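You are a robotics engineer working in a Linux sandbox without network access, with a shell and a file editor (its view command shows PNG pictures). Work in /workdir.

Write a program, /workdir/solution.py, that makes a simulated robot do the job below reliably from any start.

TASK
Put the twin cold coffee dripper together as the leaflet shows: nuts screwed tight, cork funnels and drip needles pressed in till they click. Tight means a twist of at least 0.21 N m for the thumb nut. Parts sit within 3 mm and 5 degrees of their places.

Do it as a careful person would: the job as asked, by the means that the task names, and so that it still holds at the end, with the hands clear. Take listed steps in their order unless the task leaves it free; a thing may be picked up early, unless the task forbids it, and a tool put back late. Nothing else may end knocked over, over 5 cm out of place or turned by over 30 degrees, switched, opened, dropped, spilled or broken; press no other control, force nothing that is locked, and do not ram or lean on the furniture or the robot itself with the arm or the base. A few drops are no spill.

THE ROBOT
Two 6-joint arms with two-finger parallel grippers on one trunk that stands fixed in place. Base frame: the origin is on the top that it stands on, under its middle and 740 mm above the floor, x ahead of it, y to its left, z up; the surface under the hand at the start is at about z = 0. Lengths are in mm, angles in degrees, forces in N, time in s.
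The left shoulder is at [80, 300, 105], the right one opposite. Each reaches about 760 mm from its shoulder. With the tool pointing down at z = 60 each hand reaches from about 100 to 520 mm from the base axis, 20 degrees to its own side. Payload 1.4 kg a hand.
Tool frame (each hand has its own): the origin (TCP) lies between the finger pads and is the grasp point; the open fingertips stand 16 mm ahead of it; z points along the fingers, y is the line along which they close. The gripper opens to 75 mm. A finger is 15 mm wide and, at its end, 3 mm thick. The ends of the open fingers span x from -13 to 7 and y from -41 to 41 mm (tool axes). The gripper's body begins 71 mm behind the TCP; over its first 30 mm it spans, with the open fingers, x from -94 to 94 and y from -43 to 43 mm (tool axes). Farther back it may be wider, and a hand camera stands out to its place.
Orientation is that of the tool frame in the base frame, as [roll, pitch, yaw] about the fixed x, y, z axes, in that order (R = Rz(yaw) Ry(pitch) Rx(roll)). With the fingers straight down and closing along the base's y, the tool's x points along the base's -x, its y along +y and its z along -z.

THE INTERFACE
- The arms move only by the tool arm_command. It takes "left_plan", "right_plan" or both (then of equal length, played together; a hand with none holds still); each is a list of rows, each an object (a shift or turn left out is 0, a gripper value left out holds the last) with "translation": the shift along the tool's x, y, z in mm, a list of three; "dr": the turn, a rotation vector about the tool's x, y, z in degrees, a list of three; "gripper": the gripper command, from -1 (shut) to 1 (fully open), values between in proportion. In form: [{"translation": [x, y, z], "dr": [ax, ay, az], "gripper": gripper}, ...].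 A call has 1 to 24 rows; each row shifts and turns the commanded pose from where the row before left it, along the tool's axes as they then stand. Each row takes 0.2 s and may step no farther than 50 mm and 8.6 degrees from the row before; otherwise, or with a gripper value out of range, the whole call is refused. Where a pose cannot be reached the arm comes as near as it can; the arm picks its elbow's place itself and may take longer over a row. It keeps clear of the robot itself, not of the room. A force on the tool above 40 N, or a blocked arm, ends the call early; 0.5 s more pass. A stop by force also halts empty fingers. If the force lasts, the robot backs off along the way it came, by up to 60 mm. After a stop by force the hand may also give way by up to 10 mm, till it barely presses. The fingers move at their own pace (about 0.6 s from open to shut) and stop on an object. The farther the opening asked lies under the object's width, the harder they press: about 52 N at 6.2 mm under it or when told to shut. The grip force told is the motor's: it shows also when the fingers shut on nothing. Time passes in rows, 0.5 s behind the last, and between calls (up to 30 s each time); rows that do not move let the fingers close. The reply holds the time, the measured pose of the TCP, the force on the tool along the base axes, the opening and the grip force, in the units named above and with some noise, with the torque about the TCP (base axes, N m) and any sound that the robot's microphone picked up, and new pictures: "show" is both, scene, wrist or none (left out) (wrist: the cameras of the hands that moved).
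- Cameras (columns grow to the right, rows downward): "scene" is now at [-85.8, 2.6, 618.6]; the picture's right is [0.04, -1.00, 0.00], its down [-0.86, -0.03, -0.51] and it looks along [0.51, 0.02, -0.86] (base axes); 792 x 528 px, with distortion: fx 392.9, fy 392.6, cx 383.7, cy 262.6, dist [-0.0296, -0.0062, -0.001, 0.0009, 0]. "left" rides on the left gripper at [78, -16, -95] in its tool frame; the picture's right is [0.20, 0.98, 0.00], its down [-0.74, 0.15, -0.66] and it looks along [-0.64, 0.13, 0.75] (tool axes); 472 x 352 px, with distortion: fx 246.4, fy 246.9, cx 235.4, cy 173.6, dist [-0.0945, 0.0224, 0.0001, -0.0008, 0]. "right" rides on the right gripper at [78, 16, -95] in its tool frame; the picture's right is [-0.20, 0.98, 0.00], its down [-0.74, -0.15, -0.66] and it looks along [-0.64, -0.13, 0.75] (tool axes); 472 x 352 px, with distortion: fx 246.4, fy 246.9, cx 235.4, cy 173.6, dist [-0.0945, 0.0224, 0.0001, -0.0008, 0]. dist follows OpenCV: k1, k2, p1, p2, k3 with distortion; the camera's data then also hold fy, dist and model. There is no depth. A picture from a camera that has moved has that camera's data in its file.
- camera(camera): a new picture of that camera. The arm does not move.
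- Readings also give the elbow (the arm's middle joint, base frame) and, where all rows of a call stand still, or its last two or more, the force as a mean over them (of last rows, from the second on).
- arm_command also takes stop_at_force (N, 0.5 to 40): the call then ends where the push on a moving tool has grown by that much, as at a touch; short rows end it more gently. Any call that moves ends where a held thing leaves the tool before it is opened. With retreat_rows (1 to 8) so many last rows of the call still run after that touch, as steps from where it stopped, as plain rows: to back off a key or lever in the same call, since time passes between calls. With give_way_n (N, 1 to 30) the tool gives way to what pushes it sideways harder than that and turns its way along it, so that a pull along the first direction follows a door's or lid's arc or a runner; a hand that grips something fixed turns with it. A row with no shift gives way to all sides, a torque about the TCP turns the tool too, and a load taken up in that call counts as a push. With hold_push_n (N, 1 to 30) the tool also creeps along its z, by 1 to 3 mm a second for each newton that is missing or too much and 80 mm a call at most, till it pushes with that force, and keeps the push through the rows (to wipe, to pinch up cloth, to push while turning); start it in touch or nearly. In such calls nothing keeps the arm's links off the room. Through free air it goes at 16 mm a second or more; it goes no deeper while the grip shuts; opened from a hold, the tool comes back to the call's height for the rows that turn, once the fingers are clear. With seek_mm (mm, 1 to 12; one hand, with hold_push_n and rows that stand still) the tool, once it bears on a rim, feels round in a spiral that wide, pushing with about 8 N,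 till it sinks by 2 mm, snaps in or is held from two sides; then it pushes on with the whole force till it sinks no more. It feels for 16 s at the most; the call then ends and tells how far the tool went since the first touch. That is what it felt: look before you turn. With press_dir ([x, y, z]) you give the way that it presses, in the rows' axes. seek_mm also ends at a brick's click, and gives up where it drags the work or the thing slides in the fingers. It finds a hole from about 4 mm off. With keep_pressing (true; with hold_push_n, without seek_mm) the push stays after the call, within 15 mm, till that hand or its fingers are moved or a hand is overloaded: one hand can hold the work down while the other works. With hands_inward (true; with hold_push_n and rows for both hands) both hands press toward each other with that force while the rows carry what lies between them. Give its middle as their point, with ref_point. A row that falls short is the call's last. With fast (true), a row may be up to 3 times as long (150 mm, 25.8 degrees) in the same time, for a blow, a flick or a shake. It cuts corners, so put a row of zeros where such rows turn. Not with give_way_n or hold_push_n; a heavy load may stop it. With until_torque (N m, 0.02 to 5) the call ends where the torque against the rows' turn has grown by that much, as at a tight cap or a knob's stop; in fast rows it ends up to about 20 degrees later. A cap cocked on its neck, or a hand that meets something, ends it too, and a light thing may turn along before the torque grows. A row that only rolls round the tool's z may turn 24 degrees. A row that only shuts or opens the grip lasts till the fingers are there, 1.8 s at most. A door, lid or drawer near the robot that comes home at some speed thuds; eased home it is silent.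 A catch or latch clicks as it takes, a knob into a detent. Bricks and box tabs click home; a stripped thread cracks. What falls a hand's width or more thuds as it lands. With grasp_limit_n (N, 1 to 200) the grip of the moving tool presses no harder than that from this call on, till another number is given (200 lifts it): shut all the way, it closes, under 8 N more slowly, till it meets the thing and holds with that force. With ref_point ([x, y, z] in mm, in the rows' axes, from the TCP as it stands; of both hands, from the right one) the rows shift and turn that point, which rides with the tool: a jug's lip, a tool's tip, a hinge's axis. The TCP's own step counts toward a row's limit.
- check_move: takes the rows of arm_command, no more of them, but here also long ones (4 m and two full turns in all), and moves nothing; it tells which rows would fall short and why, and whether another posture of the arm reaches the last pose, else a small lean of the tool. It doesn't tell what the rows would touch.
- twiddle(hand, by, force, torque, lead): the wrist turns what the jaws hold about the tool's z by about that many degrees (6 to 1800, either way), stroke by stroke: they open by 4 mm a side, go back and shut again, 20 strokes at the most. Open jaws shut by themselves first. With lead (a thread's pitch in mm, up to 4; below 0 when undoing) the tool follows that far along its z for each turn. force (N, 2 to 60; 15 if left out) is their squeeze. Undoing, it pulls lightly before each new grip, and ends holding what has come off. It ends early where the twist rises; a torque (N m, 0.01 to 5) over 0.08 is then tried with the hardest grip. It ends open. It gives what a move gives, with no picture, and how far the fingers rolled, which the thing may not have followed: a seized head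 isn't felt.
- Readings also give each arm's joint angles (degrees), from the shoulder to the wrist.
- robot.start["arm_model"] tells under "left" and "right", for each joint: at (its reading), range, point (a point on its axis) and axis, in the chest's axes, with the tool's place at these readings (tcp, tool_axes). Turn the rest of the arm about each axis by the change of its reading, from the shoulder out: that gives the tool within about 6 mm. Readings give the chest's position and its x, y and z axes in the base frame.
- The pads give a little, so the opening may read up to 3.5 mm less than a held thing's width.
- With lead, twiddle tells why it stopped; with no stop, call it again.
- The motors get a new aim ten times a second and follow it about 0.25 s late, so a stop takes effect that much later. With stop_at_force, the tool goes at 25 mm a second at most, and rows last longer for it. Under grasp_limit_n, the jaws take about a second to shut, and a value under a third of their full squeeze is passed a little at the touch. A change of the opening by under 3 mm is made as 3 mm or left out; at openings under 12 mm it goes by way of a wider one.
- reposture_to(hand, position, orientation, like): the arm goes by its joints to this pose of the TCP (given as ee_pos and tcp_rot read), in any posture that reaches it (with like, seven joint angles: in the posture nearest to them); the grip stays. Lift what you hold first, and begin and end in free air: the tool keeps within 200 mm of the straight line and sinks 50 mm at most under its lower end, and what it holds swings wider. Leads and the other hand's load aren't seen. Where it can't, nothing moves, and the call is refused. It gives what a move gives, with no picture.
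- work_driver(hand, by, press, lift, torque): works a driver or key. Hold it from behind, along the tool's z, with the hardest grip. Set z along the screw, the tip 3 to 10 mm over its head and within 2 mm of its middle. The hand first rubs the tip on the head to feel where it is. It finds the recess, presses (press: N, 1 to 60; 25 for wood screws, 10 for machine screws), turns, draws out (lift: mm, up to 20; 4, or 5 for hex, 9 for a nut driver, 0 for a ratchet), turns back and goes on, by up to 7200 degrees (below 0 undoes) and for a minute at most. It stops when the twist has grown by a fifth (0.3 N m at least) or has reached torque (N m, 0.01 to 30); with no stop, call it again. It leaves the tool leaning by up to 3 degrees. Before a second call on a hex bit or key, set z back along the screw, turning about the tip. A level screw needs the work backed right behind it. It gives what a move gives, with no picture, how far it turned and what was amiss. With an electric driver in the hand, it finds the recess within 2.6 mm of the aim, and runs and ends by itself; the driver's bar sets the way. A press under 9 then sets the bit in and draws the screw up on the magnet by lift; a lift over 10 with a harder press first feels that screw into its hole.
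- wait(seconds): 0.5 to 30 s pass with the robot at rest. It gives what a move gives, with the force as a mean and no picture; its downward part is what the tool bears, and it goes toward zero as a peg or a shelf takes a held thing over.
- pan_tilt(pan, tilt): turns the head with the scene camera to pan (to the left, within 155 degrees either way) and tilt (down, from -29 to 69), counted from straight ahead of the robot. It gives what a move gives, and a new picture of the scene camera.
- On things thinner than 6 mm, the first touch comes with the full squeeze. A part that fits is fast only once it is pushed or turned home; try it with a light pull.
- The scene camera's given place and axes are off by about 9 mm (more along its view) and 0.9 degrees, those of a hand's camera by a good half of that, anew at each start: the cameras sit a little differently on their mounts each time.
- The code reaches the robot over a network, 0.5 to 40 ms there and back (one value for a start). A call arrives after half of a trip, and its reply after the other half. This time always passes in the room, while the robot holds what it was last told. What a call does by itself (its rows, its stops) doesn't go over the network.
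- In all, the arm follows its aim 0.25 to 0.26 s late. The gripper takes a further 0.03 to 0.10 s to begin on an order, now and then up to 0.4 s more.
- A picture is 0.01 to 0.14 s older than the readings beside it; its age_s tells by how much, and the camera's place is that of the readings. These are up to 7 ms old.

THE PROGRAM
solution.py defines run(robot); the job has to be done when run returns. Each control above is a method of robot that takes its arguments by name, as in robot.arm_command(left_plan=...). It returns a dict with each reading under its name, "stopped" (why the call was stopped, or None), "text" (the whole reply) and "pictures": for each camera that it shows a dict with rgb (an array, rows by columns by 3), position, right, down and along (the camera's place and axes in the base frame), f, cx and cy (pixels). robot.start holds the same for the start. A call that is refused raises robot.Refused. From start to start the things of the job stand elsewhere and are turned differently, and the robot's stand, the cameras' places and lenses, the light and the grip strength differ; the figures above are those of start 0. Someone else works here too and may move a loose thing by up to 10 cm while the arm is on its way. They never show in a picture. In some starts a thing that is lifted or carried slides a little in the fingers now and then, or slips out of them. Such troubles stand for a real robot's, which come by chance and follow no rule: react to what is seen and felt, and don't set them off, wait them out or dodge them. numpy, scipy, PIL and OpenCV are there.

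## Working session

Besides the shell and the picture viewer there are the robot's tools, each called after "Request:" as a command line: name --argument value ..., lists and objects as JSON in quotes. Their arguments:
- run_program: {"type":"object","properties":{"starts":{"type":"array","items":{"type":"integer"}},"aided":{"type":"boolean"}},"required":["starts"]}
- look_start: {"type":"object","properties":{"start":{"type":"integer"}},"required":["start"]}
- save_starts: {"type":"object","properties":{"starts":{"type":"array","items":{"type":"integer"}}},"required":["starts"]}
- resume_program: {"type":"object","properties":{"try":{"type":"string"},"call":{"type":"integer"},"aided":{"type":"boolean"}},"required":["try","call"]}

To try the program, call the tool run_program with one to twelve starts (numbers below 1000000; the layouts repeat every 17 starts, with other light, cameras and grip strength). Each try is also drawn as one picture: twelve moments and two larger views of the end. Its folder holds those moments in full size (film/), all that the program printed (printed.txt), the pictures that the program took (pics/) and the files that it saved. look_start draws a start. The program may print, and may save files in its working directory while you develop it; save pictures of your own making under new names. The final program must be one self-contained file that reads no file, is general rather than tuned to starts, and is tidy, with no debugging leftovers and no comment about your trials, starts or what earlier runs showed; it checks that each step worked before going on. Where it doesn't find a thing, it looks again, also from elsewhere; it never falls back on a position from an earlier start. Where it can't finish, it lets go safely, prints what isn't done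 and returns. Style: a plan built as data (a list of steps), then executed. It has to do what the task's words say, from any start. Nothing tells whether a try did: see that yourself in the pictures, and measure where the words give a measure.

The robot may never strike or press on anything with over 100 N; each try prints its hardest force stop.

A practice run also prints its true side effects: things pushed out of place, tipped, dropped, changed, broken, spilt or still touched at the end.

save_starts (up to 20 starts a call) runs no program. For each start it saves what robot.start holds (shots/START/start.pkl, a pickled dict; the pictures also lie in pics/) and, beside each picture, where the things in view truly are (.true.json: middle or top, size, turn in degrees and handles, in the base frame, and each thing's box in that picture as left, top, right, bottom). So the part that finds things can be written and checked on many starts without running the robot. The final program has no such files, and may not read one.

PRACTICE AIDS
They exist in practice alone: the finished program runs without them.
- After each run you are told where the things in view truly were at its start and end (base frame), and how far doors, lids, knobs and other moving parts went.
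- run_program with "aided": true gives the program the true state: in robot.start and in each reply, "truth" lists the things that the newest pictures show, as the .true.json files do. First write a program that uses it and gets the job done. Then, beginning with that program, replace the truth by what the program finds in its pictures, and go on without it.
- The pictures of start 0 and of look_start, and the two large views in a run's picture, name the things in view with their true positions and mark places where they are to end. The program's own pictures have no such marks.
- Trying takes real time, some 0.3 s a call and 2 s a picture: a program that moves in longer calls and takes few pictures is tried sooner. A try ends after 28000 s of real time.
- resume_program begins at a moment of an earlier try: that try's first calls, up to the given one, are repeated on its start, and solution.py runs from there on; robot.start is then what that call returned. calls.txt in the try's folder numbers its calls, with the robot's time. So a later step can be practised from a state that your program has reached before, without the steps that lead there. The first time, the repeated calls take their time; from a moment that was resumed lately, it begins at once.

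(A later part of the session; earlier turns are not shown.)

```bash
cd /workdir && cat src/a_*.py src/b_*.py src/c_*.py
```

```text
from contextlib import suppress
from copy import copy
from dataclasses import dataclass, replace

import cv2
import numpy as np
from scipy import ndimage
from scipy.optimize import least_squares
from scipy.spatial.transform import Rotation

# ---------------------------------------------------------------------------
# Poses: 4 x 4 matrices, lengths in mm, angles in degrees
# ---------------------------------------------------------------------------
X, Y, Z = 0, 1, 2
UP = np.array([0.0, 0.0, 1.0])
norm = np.linalg.norm
inv = np.linalg.inv


def turn(axis, angle):
    """Rotation about a coordinate axis; an array of angles gives a stack of poses."""
    angle = np.radians(angle)
    pose = np.zeros(np.shape(angle) + (4, 4))
    i, j = (axis + 1) % 3, (axis + 2) % 3
    pose[..., axis, axis] = pose[..., 3, 3] = 1
    pose[..., i, i] = pose[..., j, j] = np.cos(angle)
    pose[..., j, i] = np.sin(angle)
    pose[..., i, j] = -np.sin(angle)
    return pose


def shift(x=0.0, y=0.0, z=0.0):
    pose = np.eye(4)
    pose[:3, 3] = x, y, z
    return pose


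def nudge(step, about=(0.0, 0.0, 0.0)):
    """Motion made of a shift (step[:3]) and a rotation vector (step[3:]) about a point."""
    pose = np.eye(4)
    pose[:3, :3] = cv2.Rodrigues(np.radians(np.asarray(step[3:], float)))[0]
    pose[:3, 3] = step[:3] + (about - pose[:3, :3] @ about)
    return pose


def rotation_vector(pose):
    return Rotation.from_matrix(pose[..., :3, :3]).as_rotvec(degrees=True)


def difference(goal, pose, about):
    """The step for nudge() that takes pose to goal."""
    motion = goal @ inv(pose)
    return np.r_[apply(motion, about) - about, rotation_vector(motion)]


def apply(pose, points):
    return np.asarray(points, float) @ pose[:3, :3].T + pose[:3, 3]


def blend(start, end, share):
    return nudge(share * difference(end, start, start[:3, 3]), start[:3, 3]) @ start


def standing(x, y, z=0.0, yaw=0.0):
    return shift(x, y, z) @ turn(Z, yaw)


def yaw_of(pose):
    return float(np.degrees(np.arctan2(pose[1, 0], pose[0, 0])))


def heading_of(tool):
    return float(np.degrees(np.arctan2(-tool[0, 1], tool[1, 1])))


def tilt_of(pose):
    return float(np.degrees(np.arccos(np.clip(pose[2, 2], -1, 1))))


def wrap(angle, period=360.0):
    return (angle + period / 2) % period - period / 2


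def tool_pose(point, heading, lean):
    """Fingers pointing down, leaning towards the heading, and closing level across it."""
    return shift(*point) @ turn(Z, heading) @ turn(Y, 180.0 - lean)


# ---------------------------------------------------------------------------
# Arm kinematics, in terms of what the motors read
# ---------------------------------------------------------------------------
SIDES = {"left": 1, "right": -1}
JOINT_RANGE = np.array([[-148, 148], [-88, 118], [2, 175], [-88, 88], [-88, 88], [-118, 118]], float)
JOINT_STIFFNESS = np.radians([80e3, 80e3, 80e3, 10e3, 10e3, 10e3])  # N mm per degree
JOINT_AXES = (Z, Y, Y, Y, X, Z)
LINKS = [shift(60, 0, 0), shift(20, 0, 105.1), shift(0, 0, 264), shift(-60, 0, 245), shift(0, 0, 74), shift()]
WRIST_TO_TCP = shift(44, 0, 166.3)
ARM_SPACING = 300.0


def link_poses(joints, side):
    """Poses of the six links and of the tool; joints may be a stack."""
    pose, poses = shift(y=side * ARM_SPACING), []
    for k, (link, axis) in enumerate(zip(LINKS, JOINT_AXES)):
        pose = pose @ link @ turn(axis, joints[..., k])
        poses.append(pose)
    return poses + [pose @ WRIST_TO_TCP]


def inverse_kinematics(tool, side):
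    """Joint angles for a tool pose or a stack of them; NaN where the arm is too short."""
    wrist = (tool @ inv(WRIST_TO_TCP))[..., :3, 3] - [LINKS[0][0, 3], side * ARM_SPACING, 0]
    waist = np.degrees(np.arctan2(wrist[..., 1], wrist[..., 0]))
    rest = turn(Z, -waist) @ tool
    pitch = np.arctan2(rest[..., 0, 2], rest[..., 2, 2]) % (2 * np.pi)
    out = np.hypot(wrist[..., 0], wrist[..., 1]) - LINKS[1][0, 3] - LINKS[4][2, 3] * np.sin(pitch)
    high = wrist[..., 2] - LINKS[1][2, 3] - LINKS[4][2, 3] * np.cos(pitch)
    upper, fore = LINKS[2][2, 3], norm(LINKS[3][:3, 3])
    cosine = (out ** 2 + high ** 2 - upper ** 2 - fore ** 2) / (2 * upper * fore)
    bend = np.arccos(np.where(np.abs(cosine) <= 1, cosine, np.nan))
    shoulder = np.arctan2(out, high) - np.arctan2(fore * np.sin(bend), upper + fore * np.cos(bend))
    elbow = bend - np.arctan2(LINKS[3][0, 3], LINKS[3][2, 3])
    swing = -np.arcsin(np.clip(rest[..., 1, 2], -1, 1))
    roll = np.arctan2(rest[..., 1, 0], rest[..., 1, 1])
    return np.degrees(np.stack([np.radians(waist), shoulder, elbow, pitch - shoulder - elbow, swing, roll], -1))


def joint_margin(joints):
    """Degrees left to the nearest joint limit; below zero where there is no solution or the wrist is over the arm's foot."""
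    margin = np.minimum(joints - JOINT_RANGE[:, 0], JOINT_RANGE[:, 1] - joints).min(-1)
    upper, fore, hand = np.moveaxis(np.radians(np.cumsum(joints[..., 1:4], -1)), -1, 0)
    wrist_out = 20 + 264 * np.sin(upper) + 245 * np.sin(fore) - 60 * np.cos(fore) + 74 * np.sin(hand)
    return np.nan_to_num(np.minimum(margin, (wrist_out - 45) / 3), nan=-99.0)


def weight_torques(joints):
    """Rough torques (N m) that the arm's own weight puts on its joints."""
    upper, fore, hand = np.moveaxis(np.radians(np.cumsum(joints[..., 1:4], -1)), -1, 0)
    swing = np.radians(joints[..., 4])
    wrist = (0.95 + 0.49 * np.cos(swing)) * np.sin(hand)
    elbow = wrist + 4.66 * np.sin(fore) - 1.39 * np.cos(fore)
    return np.stack([0 * wrist, elbow + 8.16 * np.sin(upper), elbow, wrist, 0.49 * np.sin(swing) * np.cos(hand), 0 * wrist], -1)


# ---------------------------------------------------------------------------
# The shapes of the kit, each in its own frame with z = 0 at its foot
# ---------------------------------------------------------------------------
@dataclass(frozen=True)
class Round:
    """An upright cylinder or tube; a ring where bottom and top are equal."""
    radius: float
    bottom: float
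    top: float
    bore: float = 0.0
    y: float = 0.0

    def lines(self, eye, spacing):
        thin = self.bore and self.radius - self.bore < spacing  # the rim shows as one edge
        lines = []
        for radius, z in {(self.radius, self.bottom), (0 if thin else self.radius, self.top), (self.bore, self.top)}:
            if radius:
                a = np.linspace(0, 2 * np.pi, max(10, int(2 * np.pi * radius / spacing)), endpoint=False)
                lines.append(np.c_[radius * np.cos(a), self.y + radius * np.sin(a), 0 * a + z, -np.sin(a), np.cos(a), 0 * a])
        towards = np.arctan2(eye[1] - self.y, eye[0])
        half = np.arccos(min(1.0, self.radius / max(1e-6, np.hypot(eye[0], eye[1] - self.y))))
        for a in (towards - half, towards + half):
            x, y = self.radius * np.cos(a), self.y + self.radius * np.sin(a)
            lines.append(segment((x, y, self.bottom), (x, y, self.top), spacing))
        return lines

    def crossing(self, start, way, inset):
        """Where along start + t * way a ray is within the outline seen from above."""
        flat = start[:, :2] - [0, self.y]
        a, b = (way[:, :2] ** 2).sum(1), (flat * way[:, :2]).sum(1)
        root = np.sqrt(np.maximum(b * b - a * ((flat ** 2).sum(1) - (self.radius - inset) ** 2), 0))
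        return (-b - root) / a, (-b + root) / a

    def side_distance(self, points):
        radial = np.hypot(points[..., 0], points[..., 1] - self.y)
        return np.maximum(radial - self.radius, self.bore - radial) if self.bore else radial - self.radius


@dataclass(frozen=True)
class Block:
    """A box given by its half lengths; a rectangle where bottom and top are equal."""
    half_x: float
    half_y: float
    bottom: float
    top: float
    y: float = 0.0

    def lines(self, eye, spacing):
        corners = [(i * self.half_x, self.y + j * self.half_y) for i, j in ((1, 1), (-1, 1), (-1, -1), (1, -1))]
        lines = []
        for a, b in zip(corners, corners[1:] + corners[:1]):
            lines += [segment((*a, z), (*b, z), spacing) for z in {self.bottom, self.top}]
            lines.append(segment((*a, self.bottom), (*a, self.top), spacing))
        return lines

    def crossing(self, start, way, inset):
        flat, half = start[:, :2] - [0, self.y], np.array([self.half_x, self.half_y]) - inset
        a, b = (-half - flat) / way[:, :2], (half - flat) / way[:, :2]
        return np.minimum(a, b).max(1), np.maximum(a, b).min(1)

    def side_distance(self, points):
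        return corner_distance(np.abs(points[..., 0]) - self.half_x, np.abs(points[..., 1] - self.y) - self.half_y)


def segment(start, end, spacing):
    """Points along a straight edge, each followed by the edge's direction."""
    start, way = np.asarray(start, float), np.subtract(end, start)
    count = int(norm(way) / spacing)
    points = start + way * ((np.arange(count) + 0.5) / max(count, 1))[:, None]
    return np.c_[points, np.tile(way / max(norm(way), 1e-9), (count, 1))]


def corner_distance(a, b):
    return np.hypot(np.maximum(a, 0), np.maximum(b, 0)) + np.minimum(np.maximum(a, b), 0)


def both(shape):
    return [shape, replace(shape, y=-shape.y)]


class Shape:
    """Solids, and marks that only show as edges; surface points outline it for keeping clear."""

    def __init__(self, solids, marks=(), clear=False):
        self.solids, self.marks, self.clear = solids, marks, clear
        self.height = max(solid.top for solid in solids)
        eyes = [np.array([x, y, 0.0]) for x, y in ((1e4, 0), (0, 1e4))]
        points = np.vstack([line[:, :3] for solid in solids for eye in eyes for line in solid.lines(eye, 12)])
        self.surface = points[np.unique(np.round(points / 8), axis=0, return_index=True)[1]]
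        self.round = all(isinstance(solid, Round) for solid in solids)
        self.extent = norm(points, axis=1).max() + 12


STATION, POST = 50.0, 115.0  # distances of a flask and of a leg from the middle of the base
SHAPES = {
    "base": Shape([Block(55, 145, 0, 24)], both(Round(28.5, 24, 24, y=STATION)) + both(Block(28.5, 8.5, 24, 24, y=POST))),
    "leg rack": Shape([Block(37, 75, 0, 18)]),
    "needle rack": Shape([Block(15, 45, 0, 24)]),
    "shelf rest": Shape([Block(34, 112, 0, 12)]),
    "flask": Shape([Round(27, 0, 72)], clear=True),
    "cork": Shape([Round(28, 7.6, 16), Round(24, 0, 7.6)]),
    "leg": Shape([Block(28, 8, 0, 118), Round(3, 118, 144)]),
    "shelf": Shape([Block(29, 132, 0, 10)], both(Round(20, 10, 10, y=STATION)) + both(Round(4, 10, 10, y=POST))),
    "nut": Shape([Round(13, 0, 16)], [Round(3.1, 16, 16)]),
    "cup": Shape([Round(27, 18, 68, 24), Round(17, 0, 18)]),
    "filter": Shape([Round(23, 0, 3), Round(2, 3, 46), Round(6, 46, 60)]),
    "tank": Shape([Round(28, 7, 95), Round(22.5, 0, 7)], clear=True),
    "needle": Shape([Round(6, 68, 88), Round(3, 0, 68), Round(8, 16, 19)]),
    "lid": Shape([Round(28, 7.5, 16, 8), Round(24, 0, 7.5, 8)]),
}


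@dataclass(eq=False)
class Thing:
    kind: str
    pose: np.ndarray
    shape: Shape = None

    def __post_init__(self):
        self.shape = self.shape or SHAPES[self.kind]

    @property
    def foot(self):
        return self.pose[:3, 3]

    def edges(self, eye, spacing):
        """Points on the edges that show from the eye, and the directions of the edges there."""
        local_eye = apply(inv(self.pose), eye)
        lines = np.vstack([line for piece in [*self.shape.solids, *self.shape.marks] for line in piece.lines(local_eye, spacing)])
        points, directions = apply(self.pose, lines[:, :3]), lines[:, 3:] @ self.pose[:3, :3].T
        shown = ~self.hides(points, eye)
        return points[shown], directions[shown]

    def near_sight(self, points, eye):
        """A quick test of whether the thing could stand between the eye and any of the points."""
        way = points - eye
        share = np.clip(way @ (self.foot - eye) / (way * way).sum(1), 0, 1)
        return norm(eye + way * share[:, None] - self.foot, axis=1).min() < self.shape.extent

    def hides(self, points, eye, inset=0.3):
        start = apply(inv(self.pose), points)
        way = apply(inv(self.pose), eye) - start
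        way[np.abs(way) < 1e-9] = 1e-9
        hidden = np.zeros(len(points), bool)
        for solid in self.shape.solids:
            a, b = (solid.bottom + inset - start[:, 2]) / way[:, 2], (solid.top - inset - start[:, 2]) / way[:, 2]
            enter, leave = solid.crossing(start, way, inset)
            hidden |= np.maximum(np.maximum(np.minimum(a, b), enter), 0) < np.minimum(np.minimum(np.maximum(a, b), leave), 1)
        return hidden

    def near(self, points, reach):
        return np.abs(points - self.foot).max(-1) < self.shape.extent + reach

    def distance(self, points):
        local = apply(inv(self.pose), points)
        height = local[..., 2]
        return np.min([corner_distance(s.side_distance(local), np.maximum(s.bottom - height, height - s.top)) for s in self.shape.solids], 0)


# ---------------------------------------------------------------------------
# Pictures, and fitting the edges of known shapes to them
# ---------------------------------------------------------------------------
class View:
    """One picture with the pose of the camera that took it, and what carried that camera."""

    def __init__(self, picture, carrier=None):
        self.rgb, self.carrier = picture["rgb"], carrier
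        self.pose = shift(*picture["position"])
        self.pose[:3, :3] = Rotation.from_matrix(np.c_[picture["right"], picture["down"], picture["along"]]).as_matrix()
        self.reading = self.pose  # what the carrier needs to tell where its camera was
        self.focal = np.array([picture["f"], picture.get("fy", picture["f"])])
        self.centre = np.array([picture["cx"], picture["cy"]])
        self.distortion = np.asarray(picture.get("dist", np.zeros(5)), float)
        self.masked = np.zeros(self.rgb.shape[:2], np.uint8)
        image = cv2.GaussianBlur(self.rgb.astype(np.float32), (0, 0), 0.6)
        self.take_edges(image, 10 / np.sqrt(cv2.GaussianBlur(image, (0, 0), 1.5) + 8))

    def take_edges(self, image, gain):
        """The gain evens out the picture's grain between light and shade."""
        self.gradient, self.gain = [cv2.Sobel(image, -1, dx, 1 - dx) / 8 for dx in (1, 0)], gain
        gx, gy = (gradient * gain for gradient in self.gradient)
        doubled = np.dstack([(gx * gx - gy * gy).mean(2), (2 * gx * gy).mean(2)])
        self.grain = doubled / (norm(doubled, axis=2, keepdims=True) + 4)  # edge directions, by twice their angle

    def suited_to(self, kind):
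        """This view, or for the glass flask one whose edges are mostly those of its green tint."""
        if kind != "flask":
            return self
        levels, view = 20 * np.sqrt(self.rgb.astype(np.float32) + 8), copy(self)
        green = cv2.GaussianBlur(levels @ np.float32([-0.5, 1, -0.5]), (0, 0), 1.0)
        green = cv2.GaussianBlur(np.clip(green - np.median(green), -4, 7), (0, 0), 1.2)
        image = np.dstack([8 * green, cv2.GaussianBlur(levels.mean(2), (0, 0), 0.6) / 2])
        view.take_edges(image, np.ones_like(image))
        return view

    @property
    def eye(self):
        return self.pose[:3, 3]

    def to_pixels(self, local):
        flat = local[..., :2] / np.maximum(local[..., 2:], 1e-3)
        x, y = flat[..., 0], flat[..., 1]
        r2 = np.minimum(x * x + y * y, 3)
        k1, k2, p1, p2 = self.distortion[:4]
        gain = 1 + r2 * (k1 + r2 * k2)
        bent = [x * gain + 2 * p1 * x * y + p2 * (r2 + 2 * x * x), y * gain + p1 * (r2 + 2 * y * y) + 2 * p2 * x * y]
        return np.stack(bent, -1) * self.focal + self.centre

    def project(self, points):
        return self.to_pixels(apply(inv(self.pose), points))

    def on_level(self, pixels, z):
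        """Where the rays through the pixels meet a level plane; NaN where they do not."""
        matrix = np.array([[self.focal[0], 0, self.centre[0]], [0, self.focal[1], self.centre[1]], [0, 0, 1]])
        flat = cv2.undistortPoints(np.asarray(pixels, float).reshape(-1, 1, 2), matrix, self.distortion)[:, 0]
        rays = np.c_[flat, np.ones(len(flat))] @ self.pose[:3, :3].T
        return self.eye + rays * ((z - self.eye[2]) / np.where(rays[:, 2] < -0.1, rays[:, 2], np.nan))[:, None]

    def pixel_grid(self, step):
        rows, columns = self.masked.shape
        return np.stack(np.meshgrid(np.arange(4, columns - 4, step), np.arange(4, rows - 4, step)), -1).reshape(-1, 2)

    def colours(self, things):
        """Lightness, red over green and green over blue as logarithms, counted from the table's own colour."""
        red, green, blue = cv2.split(np.log(cv2.GaussianBlur(self.rgb.astype(np.float32), (0, 0), 0.8) + 6))
        colours = np.dstack([(red + green + blue) / 3, red - green, green - blue])
        spots = self.on_level(self.pixel_grid(12), 0)
        spots = spots[on_table(spots)]
        spots = spots[self.unhidden(spots, things)]
        seen = sample(colours, self.project(spots)) if len(spots) > 20 else colours[::12, ::12].reshape(-1, 3)
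        greyest = seen[np.argsort(norm(seen[:, 1:], axis=1))[:int(0.7 * len(seen))]]
        return colours - np.median(seen[norm(seen[:, 1:] - np.median(greyest[:, 1:], 0), axis=1) < 0.08], 0)

    def shows(self, points):
        """Which points fall within the picture and not on a masked part of it."""
        local = apply(inv(self.pose), points)
        pixels = self.to_pixels(local)
        size = np.array(self.rgb.shape[1::-1])
        inside = (local[..., 2] > 20) & ((pixels > 3) & (pixels < size - 4)).all(-1)
        index = np.clip(np.round(pixels), 0, size - 1).astype(int)
        return inside & (self.masked[index[..., 1], index[..., 0]] == 0)

    def unhidden(self, points, things):
        keep = self.shows(points)
        for thing in things:
            if keep.any() and thing.near_sight(points[keep], self.eye):
                keep[keep] = ~thing.hides(points[keep], self.eye)
        return keep

    def mask_balls(self, balls):
        local = apply(inv(self.pose), balls[:, :3])
        around = np.array([[np.cos(a), np.sin(a), 0] for a in np.arange(0, 2 * np.pi, 0.5)])
        for centre, radius in zip(local, balls[:, 3]):
            if centre[2] > radius + 20:
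                facing = Rotation.align_vectors(centre[None], UP[None])[0].apply(around)
                self.mask_hull(apply(self.pose, centre + radius * facing), 1)

    def mask_hull(self, points, margin):
        hull = cv2.convexHull(np.clip(self.project(points), -2e4, 2e4).round().astype(np.int32))
        cv2.fillConvexPoly(self.masked, hull, 1)
        cv2.polylines(self.masked, [hull], True, 1, 2 * margin + 1)

    def normals(self, points, directions):
        along = self.project(points + 0.2 * directions) - self.project(points)
        return along[..., ::-1] * [1, -1] / np.maximum(norm(along, axis=-1, keepdims=True), 1e-9)

    def contrast(self, pixels, normals, steps):
        """Strength of the edge across the normals at some steps along them, less what runs the other way."""
        pixels, normals = pixels[:, None], normals[:, None]
        gx, gy = (sample(image, pixels + normals * steps[:, None]) * sample(self.gain, pixels) for image in self.gradient)
        nx, ny = normals[..., :1], normals[..., 1:]
        across, along = (np.sqrt((g * g).mean(-1)) for g in (gx * nx + gy * ny, gx * ny - gy * nx))
        return across - 0.5 * along

    def visible_edges(self, thing, others, pixel_spacing=3.0):
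        spacing = np.clip(pixel_spacing * norm(thing.foot - self.eye) / self.focal[0], 1.0, 12.0)
        points, directions = thing.edges(self.eye, spacing)
        keep = self.unhidden(points, [other for other in others if other is not thing])
        return points[keep], directions[keep]

    def nearest_edges(self, points, normals, reach):
        """Offsets in pixels from the points to the nearest strong edges, and their strengths."""
        steps = np.arange(-reach - 0.5, reach + 0.6, 0.5)
        profile = self.contrast(self.project(points), normals, steps)
        peaks = (profile[:, 1:-1] >= profile[:, :-2]) & (profile[:, 1:-1] > profile[:, 2:])
        merit = peaks * np.minimum(profile[:, 1:-1], 12) * np.exp(-((steps[1:-1] / reach) ** 2))
        best, rows = merit.argmax(1) + 1, np.arange(len(points))
        before, top, after = (profile[rows, best + k] for k in (-1, 0, 1))
        offsets = steps[best] + 0.25 * (before - after) / np.minimum(before - 2 * top + after, -1e-6)
        return np.clip(offsets, -reach, reach), np.where(merit.max(1) > 0, top, 0)

    def evidence(self, points, directions, reach):
        """Normal equations for a small motion of the points in the camera's frame."""
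        if not len(points):
            return np.zeros((6, 6)), np.zeros(6)
        normals = self.normals(points, directions)
        offsets, strengths = self.nearest_edges(points, normals, reach)
        local = apply(inv(self.pose), points)
        pixels = self.to_pixels(local)
        slope = np.stack([((self.to_pixels(local + 0.01 * axis) - pixels) * normals).sum(1) / 0.01 for axis in np.eye(3)], 1)
        jacobian = np.c_[slope, np.radians(np.cross(local, slope))]
        weights = np.clip(strengths - FAINT_EDGE, 0, 3) / 3 / (1 + (offsets / max(0.4, reach / 3)) ** 2)
        return jacobian.T @ (jacobian * weights[:, None]), jacobian.T @ (weights * offsets)

    def agreement(self, thing, others, reach=1.0):
        """Share of the thing's visible edges that the picture bears out, and how many there are."""
        points, directions = self.visible_edges(thing, others)
        if not len(points):
            return 0.0, 0
        offsets, strengths = self.nearest_edges(points, self.normals(points, directions), reach + 1)
        return float(np.mean((np.abs(offsets) < reach) & (strengths > 2 * FAINT_EDGE))), len(points)

    def fit_of(self, points, normals, blur=0):
        """How well each of a stack of point sets lies along the picture's edges."""
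        grain = cv2.GaussianBlur(self.grain * (self.masked == 0)[..., None], (0, 0), blur) if blur else self.grain
        doubled = np.c_[normals[:, 0] ** 2 - normals[:, 1] ** 2, 2 * normals[:, 0] * normals[:, 1]]
        return (sample(grain, self.project(points)) * doubled).sum(-1).mean(-1)

    def bears_out(self, thing, others):
        """From 0 to 1, how well a thing's edges match those of the picture in place and direction."""
        points, directions = self.visible_edges(thing, others)
        if not len(points):
            return 0.0
        return max(0.0, self.fit_of(points, self.normals(points, directions))) * np.sqrt(self.agreement(thing, others)[0])

    def best_step(self, points, directions, frame, spread):
        """Search, from blurred to sharp, for the nudge() in a frame that puts edge points on edges."""
        random = np.random.default_rng(0)
        normals, local = self.normals(points, directions), apply(inv(frame), points)
        count = min(2500, 12 ** np.count_nonzero(spread))
        steps = random.normal(size=(count, 6)) * spread
        for blur in (5, 4, 3, 2, 1.5, 1):
            turns = frame[:3, :3] @ Rotation.from_rotvec(steps[:, 3:], degrees=True).as_matrix()
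            moved = local @ turns.transpose(0, 2, 1) + apply(frame, steps[:, :3])[:, None]
            best = steps[np.argsort(-self.fit_of(moved, normals, blur))[:10 + count // 100]]
            scatter = random.normal(size=(count // 4 + 30, len(best))) @ (best - best.mean(0)) * 0.6 / np.sqrt(len(best))
            jitter = random.normal(size=scatter.shape) * spread * 0.02 * blur
            steps = np.vstack([best, best[random.integers(len(best), size=len(scatter))] + scatter + jitter])
        return best[0]


FAINT_EDGE = 0.7


def on_table(points):
    """Which points are over the part of the table that the arms can reach."""
    with np.errstate(invalid="ignore"):
        return (points[..., 0] > 0) & (points[..., 0] < 740) & (np.abs(points[..., 1]) < 820)


def sample(image, pixels):
    flat = np.ascontiguousarray(pixels, np.float32).reshape(-1, 2)
    padded = np.resize(flat, (len(flat) // 1024 + 1, 1024, 2))
    values = cv2.remap(image, padded, None, cv2.INTER_LINEAR, borderMode=cv2.BORDER_REPLICATE)
    return values.reshape(padded.shape[0] * 1024, -1)[:len(flat)].reshape(pixels.shape[:-1] + image.shape[2:])


def adjust(pairs, others, assign, spread, reaches, start=None):
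    """Fit parameters so that things lie on their edges in the pictures.

    pairs lists (view, thing); assign(values) sets the poses of both from the parameters,
    whose prior is zero with the given spread. Returns the values and their uncertainty.
    """
    spread = np.asarray(spread, float)
    values = np.zeros(len(spread)) if start is None else np.array(start, float)

    def relative(trial):
        assign(trial)
        return inv([view.pose for view, thing in pairs]) @ [thing.pose for view, thing in pairs]

    for reach in reaches:
        back = inv(relative(values))
        motions = np.array([relative(values + 1e-3 * unit) @ back for unit in np.eye(len(values))])
        spin = np.degrees(motions[..., [2, 0, 1], [1, 2, 0]] - motions[..., [1, 2, 0], [2, 0, 1]]) / 2
        slopes = np.concatenate([motions[..., :3, 3], spin], -1) / 1e-3
        assign(values)
        matrix, vector = np.diag(spread ** -2), -values * spread ** -2
        for k, (view, thing) in enumerate(pairs):
            information, pull = view.evidence(*view.visible_edges(thing, others), reach)
            matrix += slopes[:, k] @ information @ slopes[:, k].T
            vector += slopes[:, k] @ pull
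        values = values + np.linalg.solve(matrix, vector)
    assign(values)
    return values, np.sqrt(np.diag(inv(matrix)))


def align(view, things, others, frame, spread, reaches=(3, 2, 1.5, 1.5), search=False):
    """Move things together onto their edges; the spread is that of shifts and turns in a frame."""
    poses, spread = [thing.pose for thing in things], np.asarray(spread, float)

    def assign(step):
        for thing, pose in zip(things, poses):
            thing.pose = frame @ nudge(step) @ inv(frame) @ pose

    start = None
    if search:
        points, directions = (np.vstack(part) for part in zip(*[view.visible_edges(thing, others, 5) for thing in things]))
        if len(points):
            stride = len(points) // 350 + 1
            start = view.best_step(points[::stride], directions[::stride], frame, spread)
    return adjust([(view, thing) for thing in things], others, assign, np.maximum(spread, 1e-3), reaches, start)
```

```bash
cd /workdir && cat src/d_*.py
```

```text
# ---------------------------------------------------------------------------
# The arms
# ---------------------------------------------------------------------------
class Trouble(Exception):
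    """A step did not go as planned."""


class DeadEnd(Trouble):
    """A step cannot be done, and trying it again would not help."""


FULL_OPENING = 75.0
JOINT_LEVER = np.radians([450, 450, 400, 260, 200, 100])  # mm that the hand moves for a degree
JOINT_FLEX = np.array([0, 0.06, 0.04, 0.7, 0.7, 0])  # degrees per N m that the motors do not see
TRAVEL_POSTURE = np.array([0.0, -30.0, 90.0, 78.0, 0.0, 0.0])

# The left hand's camera and fingers in its tool frame; the right hand is their mirror image.
CAMERA_MOUNT = shift(77.85, -16.15, -95.2)
CAMERA_MOUNT[:3, :3] = Rotation.from_matrix([[0.2028, -0.7388, -0.6426], [0.9792, 0.1535, 0.1326], [0, -0.6561, 0.7546]]).as_matrix()
FINGER_HULL = np.array([[5.5, 0, 16.5], [5.5, 3, 16.5], [5.7, 7.7, -12], [6, 25, -52], [6, 25, -74], [-60, 25, -64],
                        [-60, 3, -46], [-8.5, 3, 12.5], [-8.5, 0, 12.5], [-60, 0, -46], [-60, 0, -64], [6, 0, -64]])
FINGER_OUTLINES = {
    -1: [[(5.4, -2.8, 16.15), (5.7, -7.65, -11.8), (5.85, -25.2, -54.2), (6.1, -25, -62.1), (-59.7, -24.8, -62.4)],
         [(5.4, -2.8, 16.15), (3.8, -0.3, 17.5), (-9.3, 0.3, 10.6), (-60, -3.1, -46.2)]],
    1: [[(4.5, 0.3, 15.85), (5.2, 3, 16.2), (5.5, 7.7, -11.5), (4.9, 23.8, -48.5), (3.5, 25.4, -73.85)],
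        [(4.5, 0.3, 15.85), (-6.7, -0.4, 13.7), (-52.1, 2, -37.55)],
        [(6.7, -34.7, -64.4), (7.15, -22.8, -64.4)], [(-2.2, -35.5, -64.3), (-20, -35.3, -63.9)]],
}
LINK_BALLS = {
    1: [(0, 0, z, 46) for z in (0, 40, 80, 125, 170, 215, 264)],
    2: [(-40, 0, 40, 44)] + [(-60, 0, z, 36) for z in (85, 125, 165, 205)],
    3: [(0, 0, 0, 42), (0, 0, 40, 42)],
    5: [(0, 0, 0, 42), (0, 0, 40, 40)],
}
HAND_BALLS = [(x, y, -82, 21) for x in (-76, -44, -12) for y in (-26, 0, 26)]


def polyline(corners, spacing):
    return np.vstack([segment(a, b, spacing) for a, b in zip(corners, corners[1:])])


@dataclass(eq=False)
class Fingers:
    """The outline of a hand's own fingers, as a thing that edges can be fitted to."""
    lines: np.ndarray
    pose: np.ndarray
    foot = np.zeros(3)

    def edges(self, eye, spacing):
        return apply(self.pose, self.lines[:, :3]), self.lines[:, 3:] @ self.pose[:3, :3].T


class Arm:
    """One arm: where its hand truly is, given what the motors read, and how to move it."""

    # Joint offsets, shift and tilt of the arm's foot, joint flex beyond the usual, shift of the hand.
    ERROR_SPREAD = np.array([0.5, 0.5, 0.5, 4, 4, 4, 8, 8, 5, 0.4, 0.4, 0.4, 0.04, 0.04, 0.3, 0.3, 3, 3, 3])

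    def __init__(self, robot, name):
        self.robot, self.name, self.side = robot, name, SIDES[name]
        self.mount = np.diag([1.0, self.side, 1.0, 1.0]) @ CAMERA_MOUNT @ np.diag([self.side, 1.0, 1.0, 1.0])
        self.errors = np.zeros(len(self.ERROR_SPREAD))
        self.load = None
        self.grip = None  # pose of the load in the tool frame
        self.bias = np.zeros(6)  # by how much the aim has to lead for the joints to arrive
        self.clicked = False
        self.shunned = []  # postures at which something went wrong
        self.read(robot.start)
        self.aim = self.joints

    # -- where the hand is --------------------------------------------------

    def read(self, reply):
        tool = shift(*reply[f"{self.name}_ee_pos"])
        tool[:3, :3] = Rotation.from_euler("xyz", reply[f"{self.name}_tcp_rot"], degrees=True).as_matrix()
        self.joints = inverse_kinematics(tool, self.side)
        self.opening = reply[f"{self.name}_grip_width"]
        self.twist = reply[f"{self.name}_moment"][Z]
        self.reply = reply
        self.clicked |= "snap" in str(reply.get("heard"))
        if self.load:
            self.load.pose = self.tool() @ self.grip
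        return reply

    def footing(self):
        return nudge(self.errors[6:12], np.array([LINKS[0][0, 3], self.side * ARM_SPACING, 0]))

    def camera(self, joints):
        return self.tool(joints) @ self.mount

    def misreading(self, joints):
        """By how much the joints truly stand beyond their readings."""
        return self.errors[:6] + (JOINT_FLEX + np.r_[0, self.errors[12:16], 0]) * weight_torques(joints)

    def links(self, joints):
        footing = self.footing()
        links = [footing @ pose for pose in link_poses(joints + self.misreading(joints), self.side)]
        return links[:6] + [links[6] @ shift(*self.errors[16:])]

    def tool(self, joints=None):
        return self.links(self.joints if joints is None else joints)[-1]

    def joints_for(self, tool):
        joints = inverse_kinematics(inv(self.footing()) @ tool @ shift(*-self.errors[16:]), self.side)
        return joints - self.misreading(joints - self.misreading(joints))

    def leaning_out(self, tools, angles, pivot):
        """Tool poses turned about a point of the tool, so that the fingers point further away from the arm's foot."""
        wrist = (tools @ inv(WRIST_TO_TCP))[..., :3, 3]
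        outward = turn(Z, np.degrees(np.arctan2(wrist[..., 1] - self.side * ARM_SPACING, wrist[..., 0] - LINKS[0][0, 3])))
        about = tools @ shift(*pivot)
        about[..., :3, :3] = (outward @ turn(Y, -angles) @ inv(outward) @ about)[..., :3, :3]
        return about @ inv(shift(*pivot))

    def eased(self, tools, most, pivot):
        """Tool poses leaning out by as much as keeps the wrist off its stop."""
        excess = np.nan_to_num(self.joints_for(tools)[..., 3]) - (JOINT_RANGE[3, 1] - 3)
        return self.leaning_out(tools, np.clip(excess, 0, most), pivot)

    def jacobian(self, joints, point):
        """For a degree of each joint, the shift (mm) of a point of the tool and the tool's turn (degrees)."""
        *links, tool = self.links(joints)
        axes = np.stack([link[..., :3, axis] for link, axis in zip(links, JOINT_AXES)], -2)
        levers = np.stack([(tool @ shift(*point) - link)[..., :3, 3] for link in links], -2)
        return np.concatenate([np.radians(np.cross(axes, levers)), axes], -1)

    def give(self, joints, point):
        """By how much the joints' aim has to lead for a point of the tool to press down with one newton."""
        return -np.degrees(self.jacobian(joints, point)[..., 2]) * (1 / JOINT_STIFFNESS + JOINT_FLEX / 1000)

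    def finger_points(self, corners, sign, opening):
        return (np.asarray(corners, float) + [0, sign * opening / 2, 0]) * [1, self.side, 1]

    def body_balls(self):
        """Balls (x, y, z, radius) that cover the whole arm as it stands."""
        links, hand = self.links(self.joints), self.hand_balls(self.opening)
        parts = [(links[link], np.array(balls, float)) for link, balls in LINK_BALLS.items()] + [(links[6], hand[hand[:, 3] > 0])]
        parts.append((links[6], np.array([(x, y, z, 30) for x, z in ((-5, -8), (-20, -45)) for y in (-35, 35)], float)))
        parts.append((links[0], np.array([(0, 0, 25, 44), (8, 0, 65, 48)], float)))
        return np.vstack([np.c_[apply(pose, balls[:, :3]), balls[:, 3]] for pose, balls in parts])

    def hand_balls(self, opening):
        """Balls (x, y, z, radius) in the tool frame that cover the gripper and its camera."""
        outline = np.vstack([FINGER_HULL, polyline([*FINGER_HULL, FINGER_HULL[0]], 7)[:, :3]])
        fingers = np.vstack([self.finger_points(outline * [1, sign, 1], sign, opening) for sign in (1, -1)])
        stalk = np.linspace(self.mount[:3, 3], [0, 0, -110], 5)
        return np.vstack([np.c_[fingers, np.zeros(len(fingers))], HAND_BALLS, np.c_[stalk, [16, 9, 9, 9, 9]]])

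    # -- pictures -------------------------------------------------------------

    def view(self, reply=None):
        """The hand camera's picture, from the given reply or newly taken, with the fingers masked."""
        reply = reply or self.robot.camera(camera=self.name)
        view = View(reply["pictures"][self.name], self)
        view.pose = self.mount
        for sign in (1, -1):
            view.mask_hull(self.finger_points(FINGER_HULL * [1, sign, 1], sign, self.opening), 2)
        view.mask_hull(np.array([(x, y, z) for x in (-70, 7) for y in (-60, 60) for z in (-70, -74)], float), 3)
        view.reading, view.pose = self.joints, self.camera(self.joints)
        return view

    def find_camera_mount(self, reply):
        """Fit the camera's place on the hand to the outline of the open fingers; tells whether that worked."""
        lines = np.vstack([polyline(self.finger_points(corners, sign, self.opening), 2.0)
                           for sign, outlines in FINGER_OUTLINES.items() for corners in outlines])
        view, fingers = View(reply["pictures"][self.name]), Fingers(lines, np.eye(4))
        view.pose = self.mount
        align(view, [fingers], [], self.mount, [5, 5, 5, 0.4, 0.4, 0.4], (4, 3, 2, 2, 1.5, 1.5), search=True)
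        found = view.agreement(fingers, [])[0] > 0.75
        if found:
            self.mount = inv(fingers.pose) @ self.mount
        return found

    # -- moving ---------------------------------------------------------------

    def follow(self, waypoints, opening=None, rest=1, pace=1.0, **options):
        """Send the joints' aim through the waypoints. Returns the last reply."""
        aims = [self.aim]
        for waypoint in within_range(waypoints):
            start, count = aims[-1], 1
            while not fits_rows(link_poses(np.linspace(start, waypoint, count + 1), self.side)[-1], pace):
                count += 1 + count // 8
            aims += list(np.linspace(start, waypoint, count + 1)[1:])
        return self.send(aims[1:] + [aims[-1]] * rest, {} if opening is None else {0: opening}, **options)

    def send(self, aims, openings, show="none", **options):
        """Send one row for each aim of the joints; openings maps the number of a row to the opening asked from there on."""
        aims = within_range(aims)
        poses = link_poses(np.array([self.aim, *aims]), self.side)[-1]
        steps = inv(poses[:-1]) @ poses[1:]
        rows = [{"translation": step[:3, 3].tolist(), "dr": spin.tolist()} for step, spin in zip(steps, rotation_vector(steps))]
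        for number, opening in openings.items():
            rows[number]["gripper"] = float(np.clip(2 * opening / FULL_OPENING - 1, -1, 1))
        for first in range(0, len(rows), 24):
            last = min(first + 24, len(rows))
            reply = self.command(rows[first:last], show=show if last == len(rows) else "none", **options)
            self.aim = aims[last - 1]
        return reply

    def command(self, rows, **options):
        try:
            reply = self.read(self.robot.arm_command(**{f"{self.name}_plan": rows}, **options))
        except self.robot.Refused as refusal:
            raise Trouble(f"the {self.name} arm refused to move: {refusal}") from refusal
        if "out of reach" in reply["text"]:
            self.shunned.append(self.joints)
            raise Trouble(f"the {self.name} arm fell short")
        if reply["stopped"]:
            raise Trouble(f"the {self.name} arm was {reply['stopped']}")
        return reply

    def resync(self, joints=None):
        """Give the arm an absolute aim, which rows alone cannot."""
        joints = self.joints if joints is None else joints
        pose = link_poses(joints, self.side)[-1]
        angles = Rotation.from_matrix(pose[:3, :3]).as_euler("xyz", degrees=True)
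        try:
            self.read(self.robot.reposture_to(hand=self.name, position=pose[:3, 3].tolist(), orientation=angles.tolist(),
                                              like=self.reply[f"{self.name}_joint angles"]))
            self.aim = joints
        except self.robot.Refused:
            self.aim = self.joints

    def glide(self, tools, rest=0, **options):
        """Move through nearby tool poses, one row each."""
        joints = self.joints_for(np.array(tools))
        if joint_margin(joints).min() < -3:
            raise Trouble(f"the {self.name} arm does not reach there")
        return self.follow(joints + self.bias, rest=rest, **options)

    def learn_bias(self, tool, gain):
        self.bias = np.clip(self.bias + gain * (self.joints_for(tool) - self.joints), -3, 3)

    def settle(self, tool, tolerance=1.5):
        """Creep up on a tool pose in free air."""
        for _ in range(3):
            error = self.tool()[:3, 3] - tool[:3, 3]
            if norm(error / [1, 1, 1.5]) < tolerance:
                return
            self.learn_bias(tool, 0.8)
            self.glide([tool])


class Head:
    """The scene camera on its mast."""

    ERROR_SPREAD = np.array([6, 6, 8, 0.5, 0.5, 0.5])  # shift and tilt of the camera on its mount

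    def __init__(self, robot, arms):
        self.robot, self.arms = robot, arms
        self.errors = np.zeros(6)

    def camera(self, told):
        return told @ nudge(self.errors)

    def view(self, reply):
        view = View(reply["pictures"]["scene"], self)
        view.pose = self.camera(view.reading)
        for arm in self.arms:
            view.mask_balls(arm.body_balls() + [0, 0, 0, 8])
        return view

    def look(self, pan, tilt=55.0):
        return self.view(self.robot.pan_tilt(pan=float(np.clip(pan, -80, 80)), tilt=tilt))


def within_range(joints):
    return np.clip(joints, JOINT_RANGE[:, 0] + 0.3, JOINT_RANGE[:, 1] - 0.3)


def fits_rows(poses, pace):
    steps = inv(poses[:-1]) @ poses[1:]
    return norm(steps[:, :3, 3], axis=1).max() <= 45 * pace and norm(rotation_vector(steps), axis=1).max() <= 8 * pace


# ---------------------------------------------------------------------------
# Keeping clear of things
# ---------------------------------------------------------------------------
ROBOT_BODY = [Thing("mast", standing(-40, 0), Shape([Round(52, 0, 700)]))] + [
    Thing("arm foot", standing(60, side * ARM_SPACING), Shape([Round(50, 0, 130), Block(36, 100, 0, 6)])) for side in (1, -1)]
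KEEP_OUT = [Thing("mast", standing(-20, 0), Shape([Round(60, 0, 700)]))] + [  # the body as the robot guards it
    Thing("arm foot", standing(66, side * ARM_SPACING), Shape([Round(56, 0, 110), Block(40, 115, 0, 55)])) for side in (1, -1)]
PARKED = {side: np.array([135.0 * side, 20.0, 55.0, 75.0, 0.0, 0.0]) for side in (1, -1)}
PARKED_ARMS = {side: Thing("upper arm", link_poses(PARKED[side], side)[1], Shape([Round(48, 0, 290)])) for side in (1, -1)}
SELF_GAP = 12.0  # the robot refuses to come nearer than this to its own upper arm
CLOSE_BONUS = 8.0
THINGS, BODY, CLUTTER, HAND_HEIGHT, LOAD_HEIGHT = range(5)  # the gaps that a Clearance tells
TRAVEL_ROOM = np.array([28.0, 22.0, 28.0, 112.0, 112.0])  # high enough to pass over any loose part


def gaps(points, radii, obstacles):
    """For each of a stack of point sets, the smallest gap to the obstacles, up to 60 mm."""
    gap = np.full(len(points), 60.0)
    for thing in obstacles:
        near = thing.near(points, 60 + radii)
        if near.any():
            distance = np.full(near.shape, np.inf)
            distance[near] = thing.distance(points[near])
            gap = np.minimum(gap, (distance - radii).min(1))
    return gap


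class Clearance:
    """Tells how far an arm in given postures, with what it carries, stays from everything else.

    The hand is meant to come close to the things in `close`, so its gaps to those count for more.
    The cargo, given as points in the tool frame, is not checked against its mates.
    """

    def __init__(self, arm, obstacles, clutter, opening, cargo=None, close=(), mates=()):
        self.arm, self.clutter, self.close, self.mates = arm, [clutter], list(close), mates
        self.obstacles = [thing for thing in obstacles if thing not in close]
        self.hand, self.cargo = arm.hand_balls(opening), cargo

    def __call__(self, joints):
        flat = np.reshape(joints, (-1, 6))
        usable = joint_margin(flat) > -1
        found = np.full((len(flat), len(TRAVEL_ROOM)), -999.0)
        if usable.any():
            found[usable] = self.smallest_gaps(self.arm.links(flat[usable]))
        for posture in self.arm.shunned:
            found[:, BODY] = np.fmin(found[:, BODY], travel(flat, posture) / 2 - 15)
        return found.reshape(np.shape(joints)[:-1] + found.shape[1:])

    def smallest_gaps(self, links):
        def carried(*parts):
            points = [balls[:, :3] @ links[link][:, :3, :3].transpose(0, 2, 1) + links[link][:, None, :3, 3] for link, balls in parts]
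            return np.concatenate(points, 1), np.concatenate([balls[:, 3] for link, balls in parts])

        def lowest(points, radii):
            return (points[..., 2] - radii).min(1)

        limbs = [(link, np.array(balls, float)) for link, balls in LINK_BALLS.items()]
        held = [] if self.cargo is None else [(6, np.c_[self.cargo, np.zeros(len(self.cargo))])]
        arm, hand, front = carried((1, limbs[0][1][2:]), *limbs[1:]), carried((6, self.hand)), carried((6, self.hand), *held)
        things = [gaps(*hand, self.obstacles), gaps(*hand, self.close) + CLOSE_BONUS, gaps(*arm, self.obstacles + self.close)]
        if held:
            things.append(gaps(*carried(*held), [thing for thing in self.obstacles + self.close if thing not in self.mates]))
        along, offset = links[1][:, None, :3, 2], front[0] - links[1][:, None, :3, 3]
        beside = offset - along * np.clip((offset * along).sum(-1, keepdims=True), 0, LINKS[2][2, 3])
        body = KEEP_OUT + [PARKED_ARMS[-self.arm.side]]
        own = [(norm(beside, axis=-1) - front[1]).min(1) - LINK_BALLS[1][0][3] - SELF_GAP,
               gaps(*front, body), gaps(*carried(*limbs[1:]), body), gaps(*arm, KEEP_OUT[:1])]
        return np.c_[np.min(things, 0), np.min(own, 0), np.minimum(gaps(*front, self.clutter), gaps(*arm, self.clutter)),
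                     np.minimum(lowest(*hand), lowest(*carried(*limbs[1:]))), lowest(*front)]


def travel(a, b):
    return norm((np.asarray(a) - b) * JOINT_LEVER, axis=-1)


def find_route(start, goal, clearance, room=TRAVEL_ROOM):
    """Waypoints from one posture to another that keep room around the arm, less near both ends."""
    start_gaps, goal_gaps = clearance(np.array([start, goal])) - 1.5

    def roomy(path):
        near_ends = np.minimum(start_gaps + 0.12 * travel(path, start)[:, None], goal_gaps + 0.12 * travel(path, goal)[:, None])
        return (clearance(path) >= np.minimum(room, near_ends)).all()

    def free(a, b):
        path = np.linspace(a, b, int(travel(a, b) / 14) + 3)
        return all(roomy(path[k::3]) for k in range(3))

    if free(start, goal):
        return [goal]
    random = np.random.default_rng(0)
    raised = [np.r_[end[0], TRAVEL_POSTURE[1:]] for end in (start, goal)]
    vias = [end + share * (high - end) for share in (0.25, 0.5, 1.0) for end, high in zip((start, goal), raised)]
    vias[4:4] = [(start + goal) / 2 + share * ((raised[0] + raised[1]) - (start + goal)) / 2 for share in (0.3, 0.6)]
    trees = [[[start]], [[goal]]]
    for attempt in range(250):
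        if attempt < len(vias):
            via = vias[attempt]
        else:
            ends = random.permutation([start, goal, *raised])
            via = ends[0] + random.uniform(0, 0.7) * (ends[1] - ends[0]) + random.normal(0, [12, 10, 10, 12, 10, 15])
        if not roomy(via[None]):
            continue
        branches = []
        for tree in trees:
            nearest = sorted(tree, key=lambda branch: travel(branch[-1], via) + 40 * len(branch))[:3]
            branch = next((branch for branch in nearest if free(branch[-1], via)), None)
            if branch:
                tree.append(branch + [via])
                branches.append(branch)
        if len(branches) == 2:
            return (branches[0] + [via] + branches[1][::-1])[1:]
    if room[THINGS] > 15:
        return find_route(start, goal, clearance, room - 9)
    raise Trouble("there is no free way for the arm")
```

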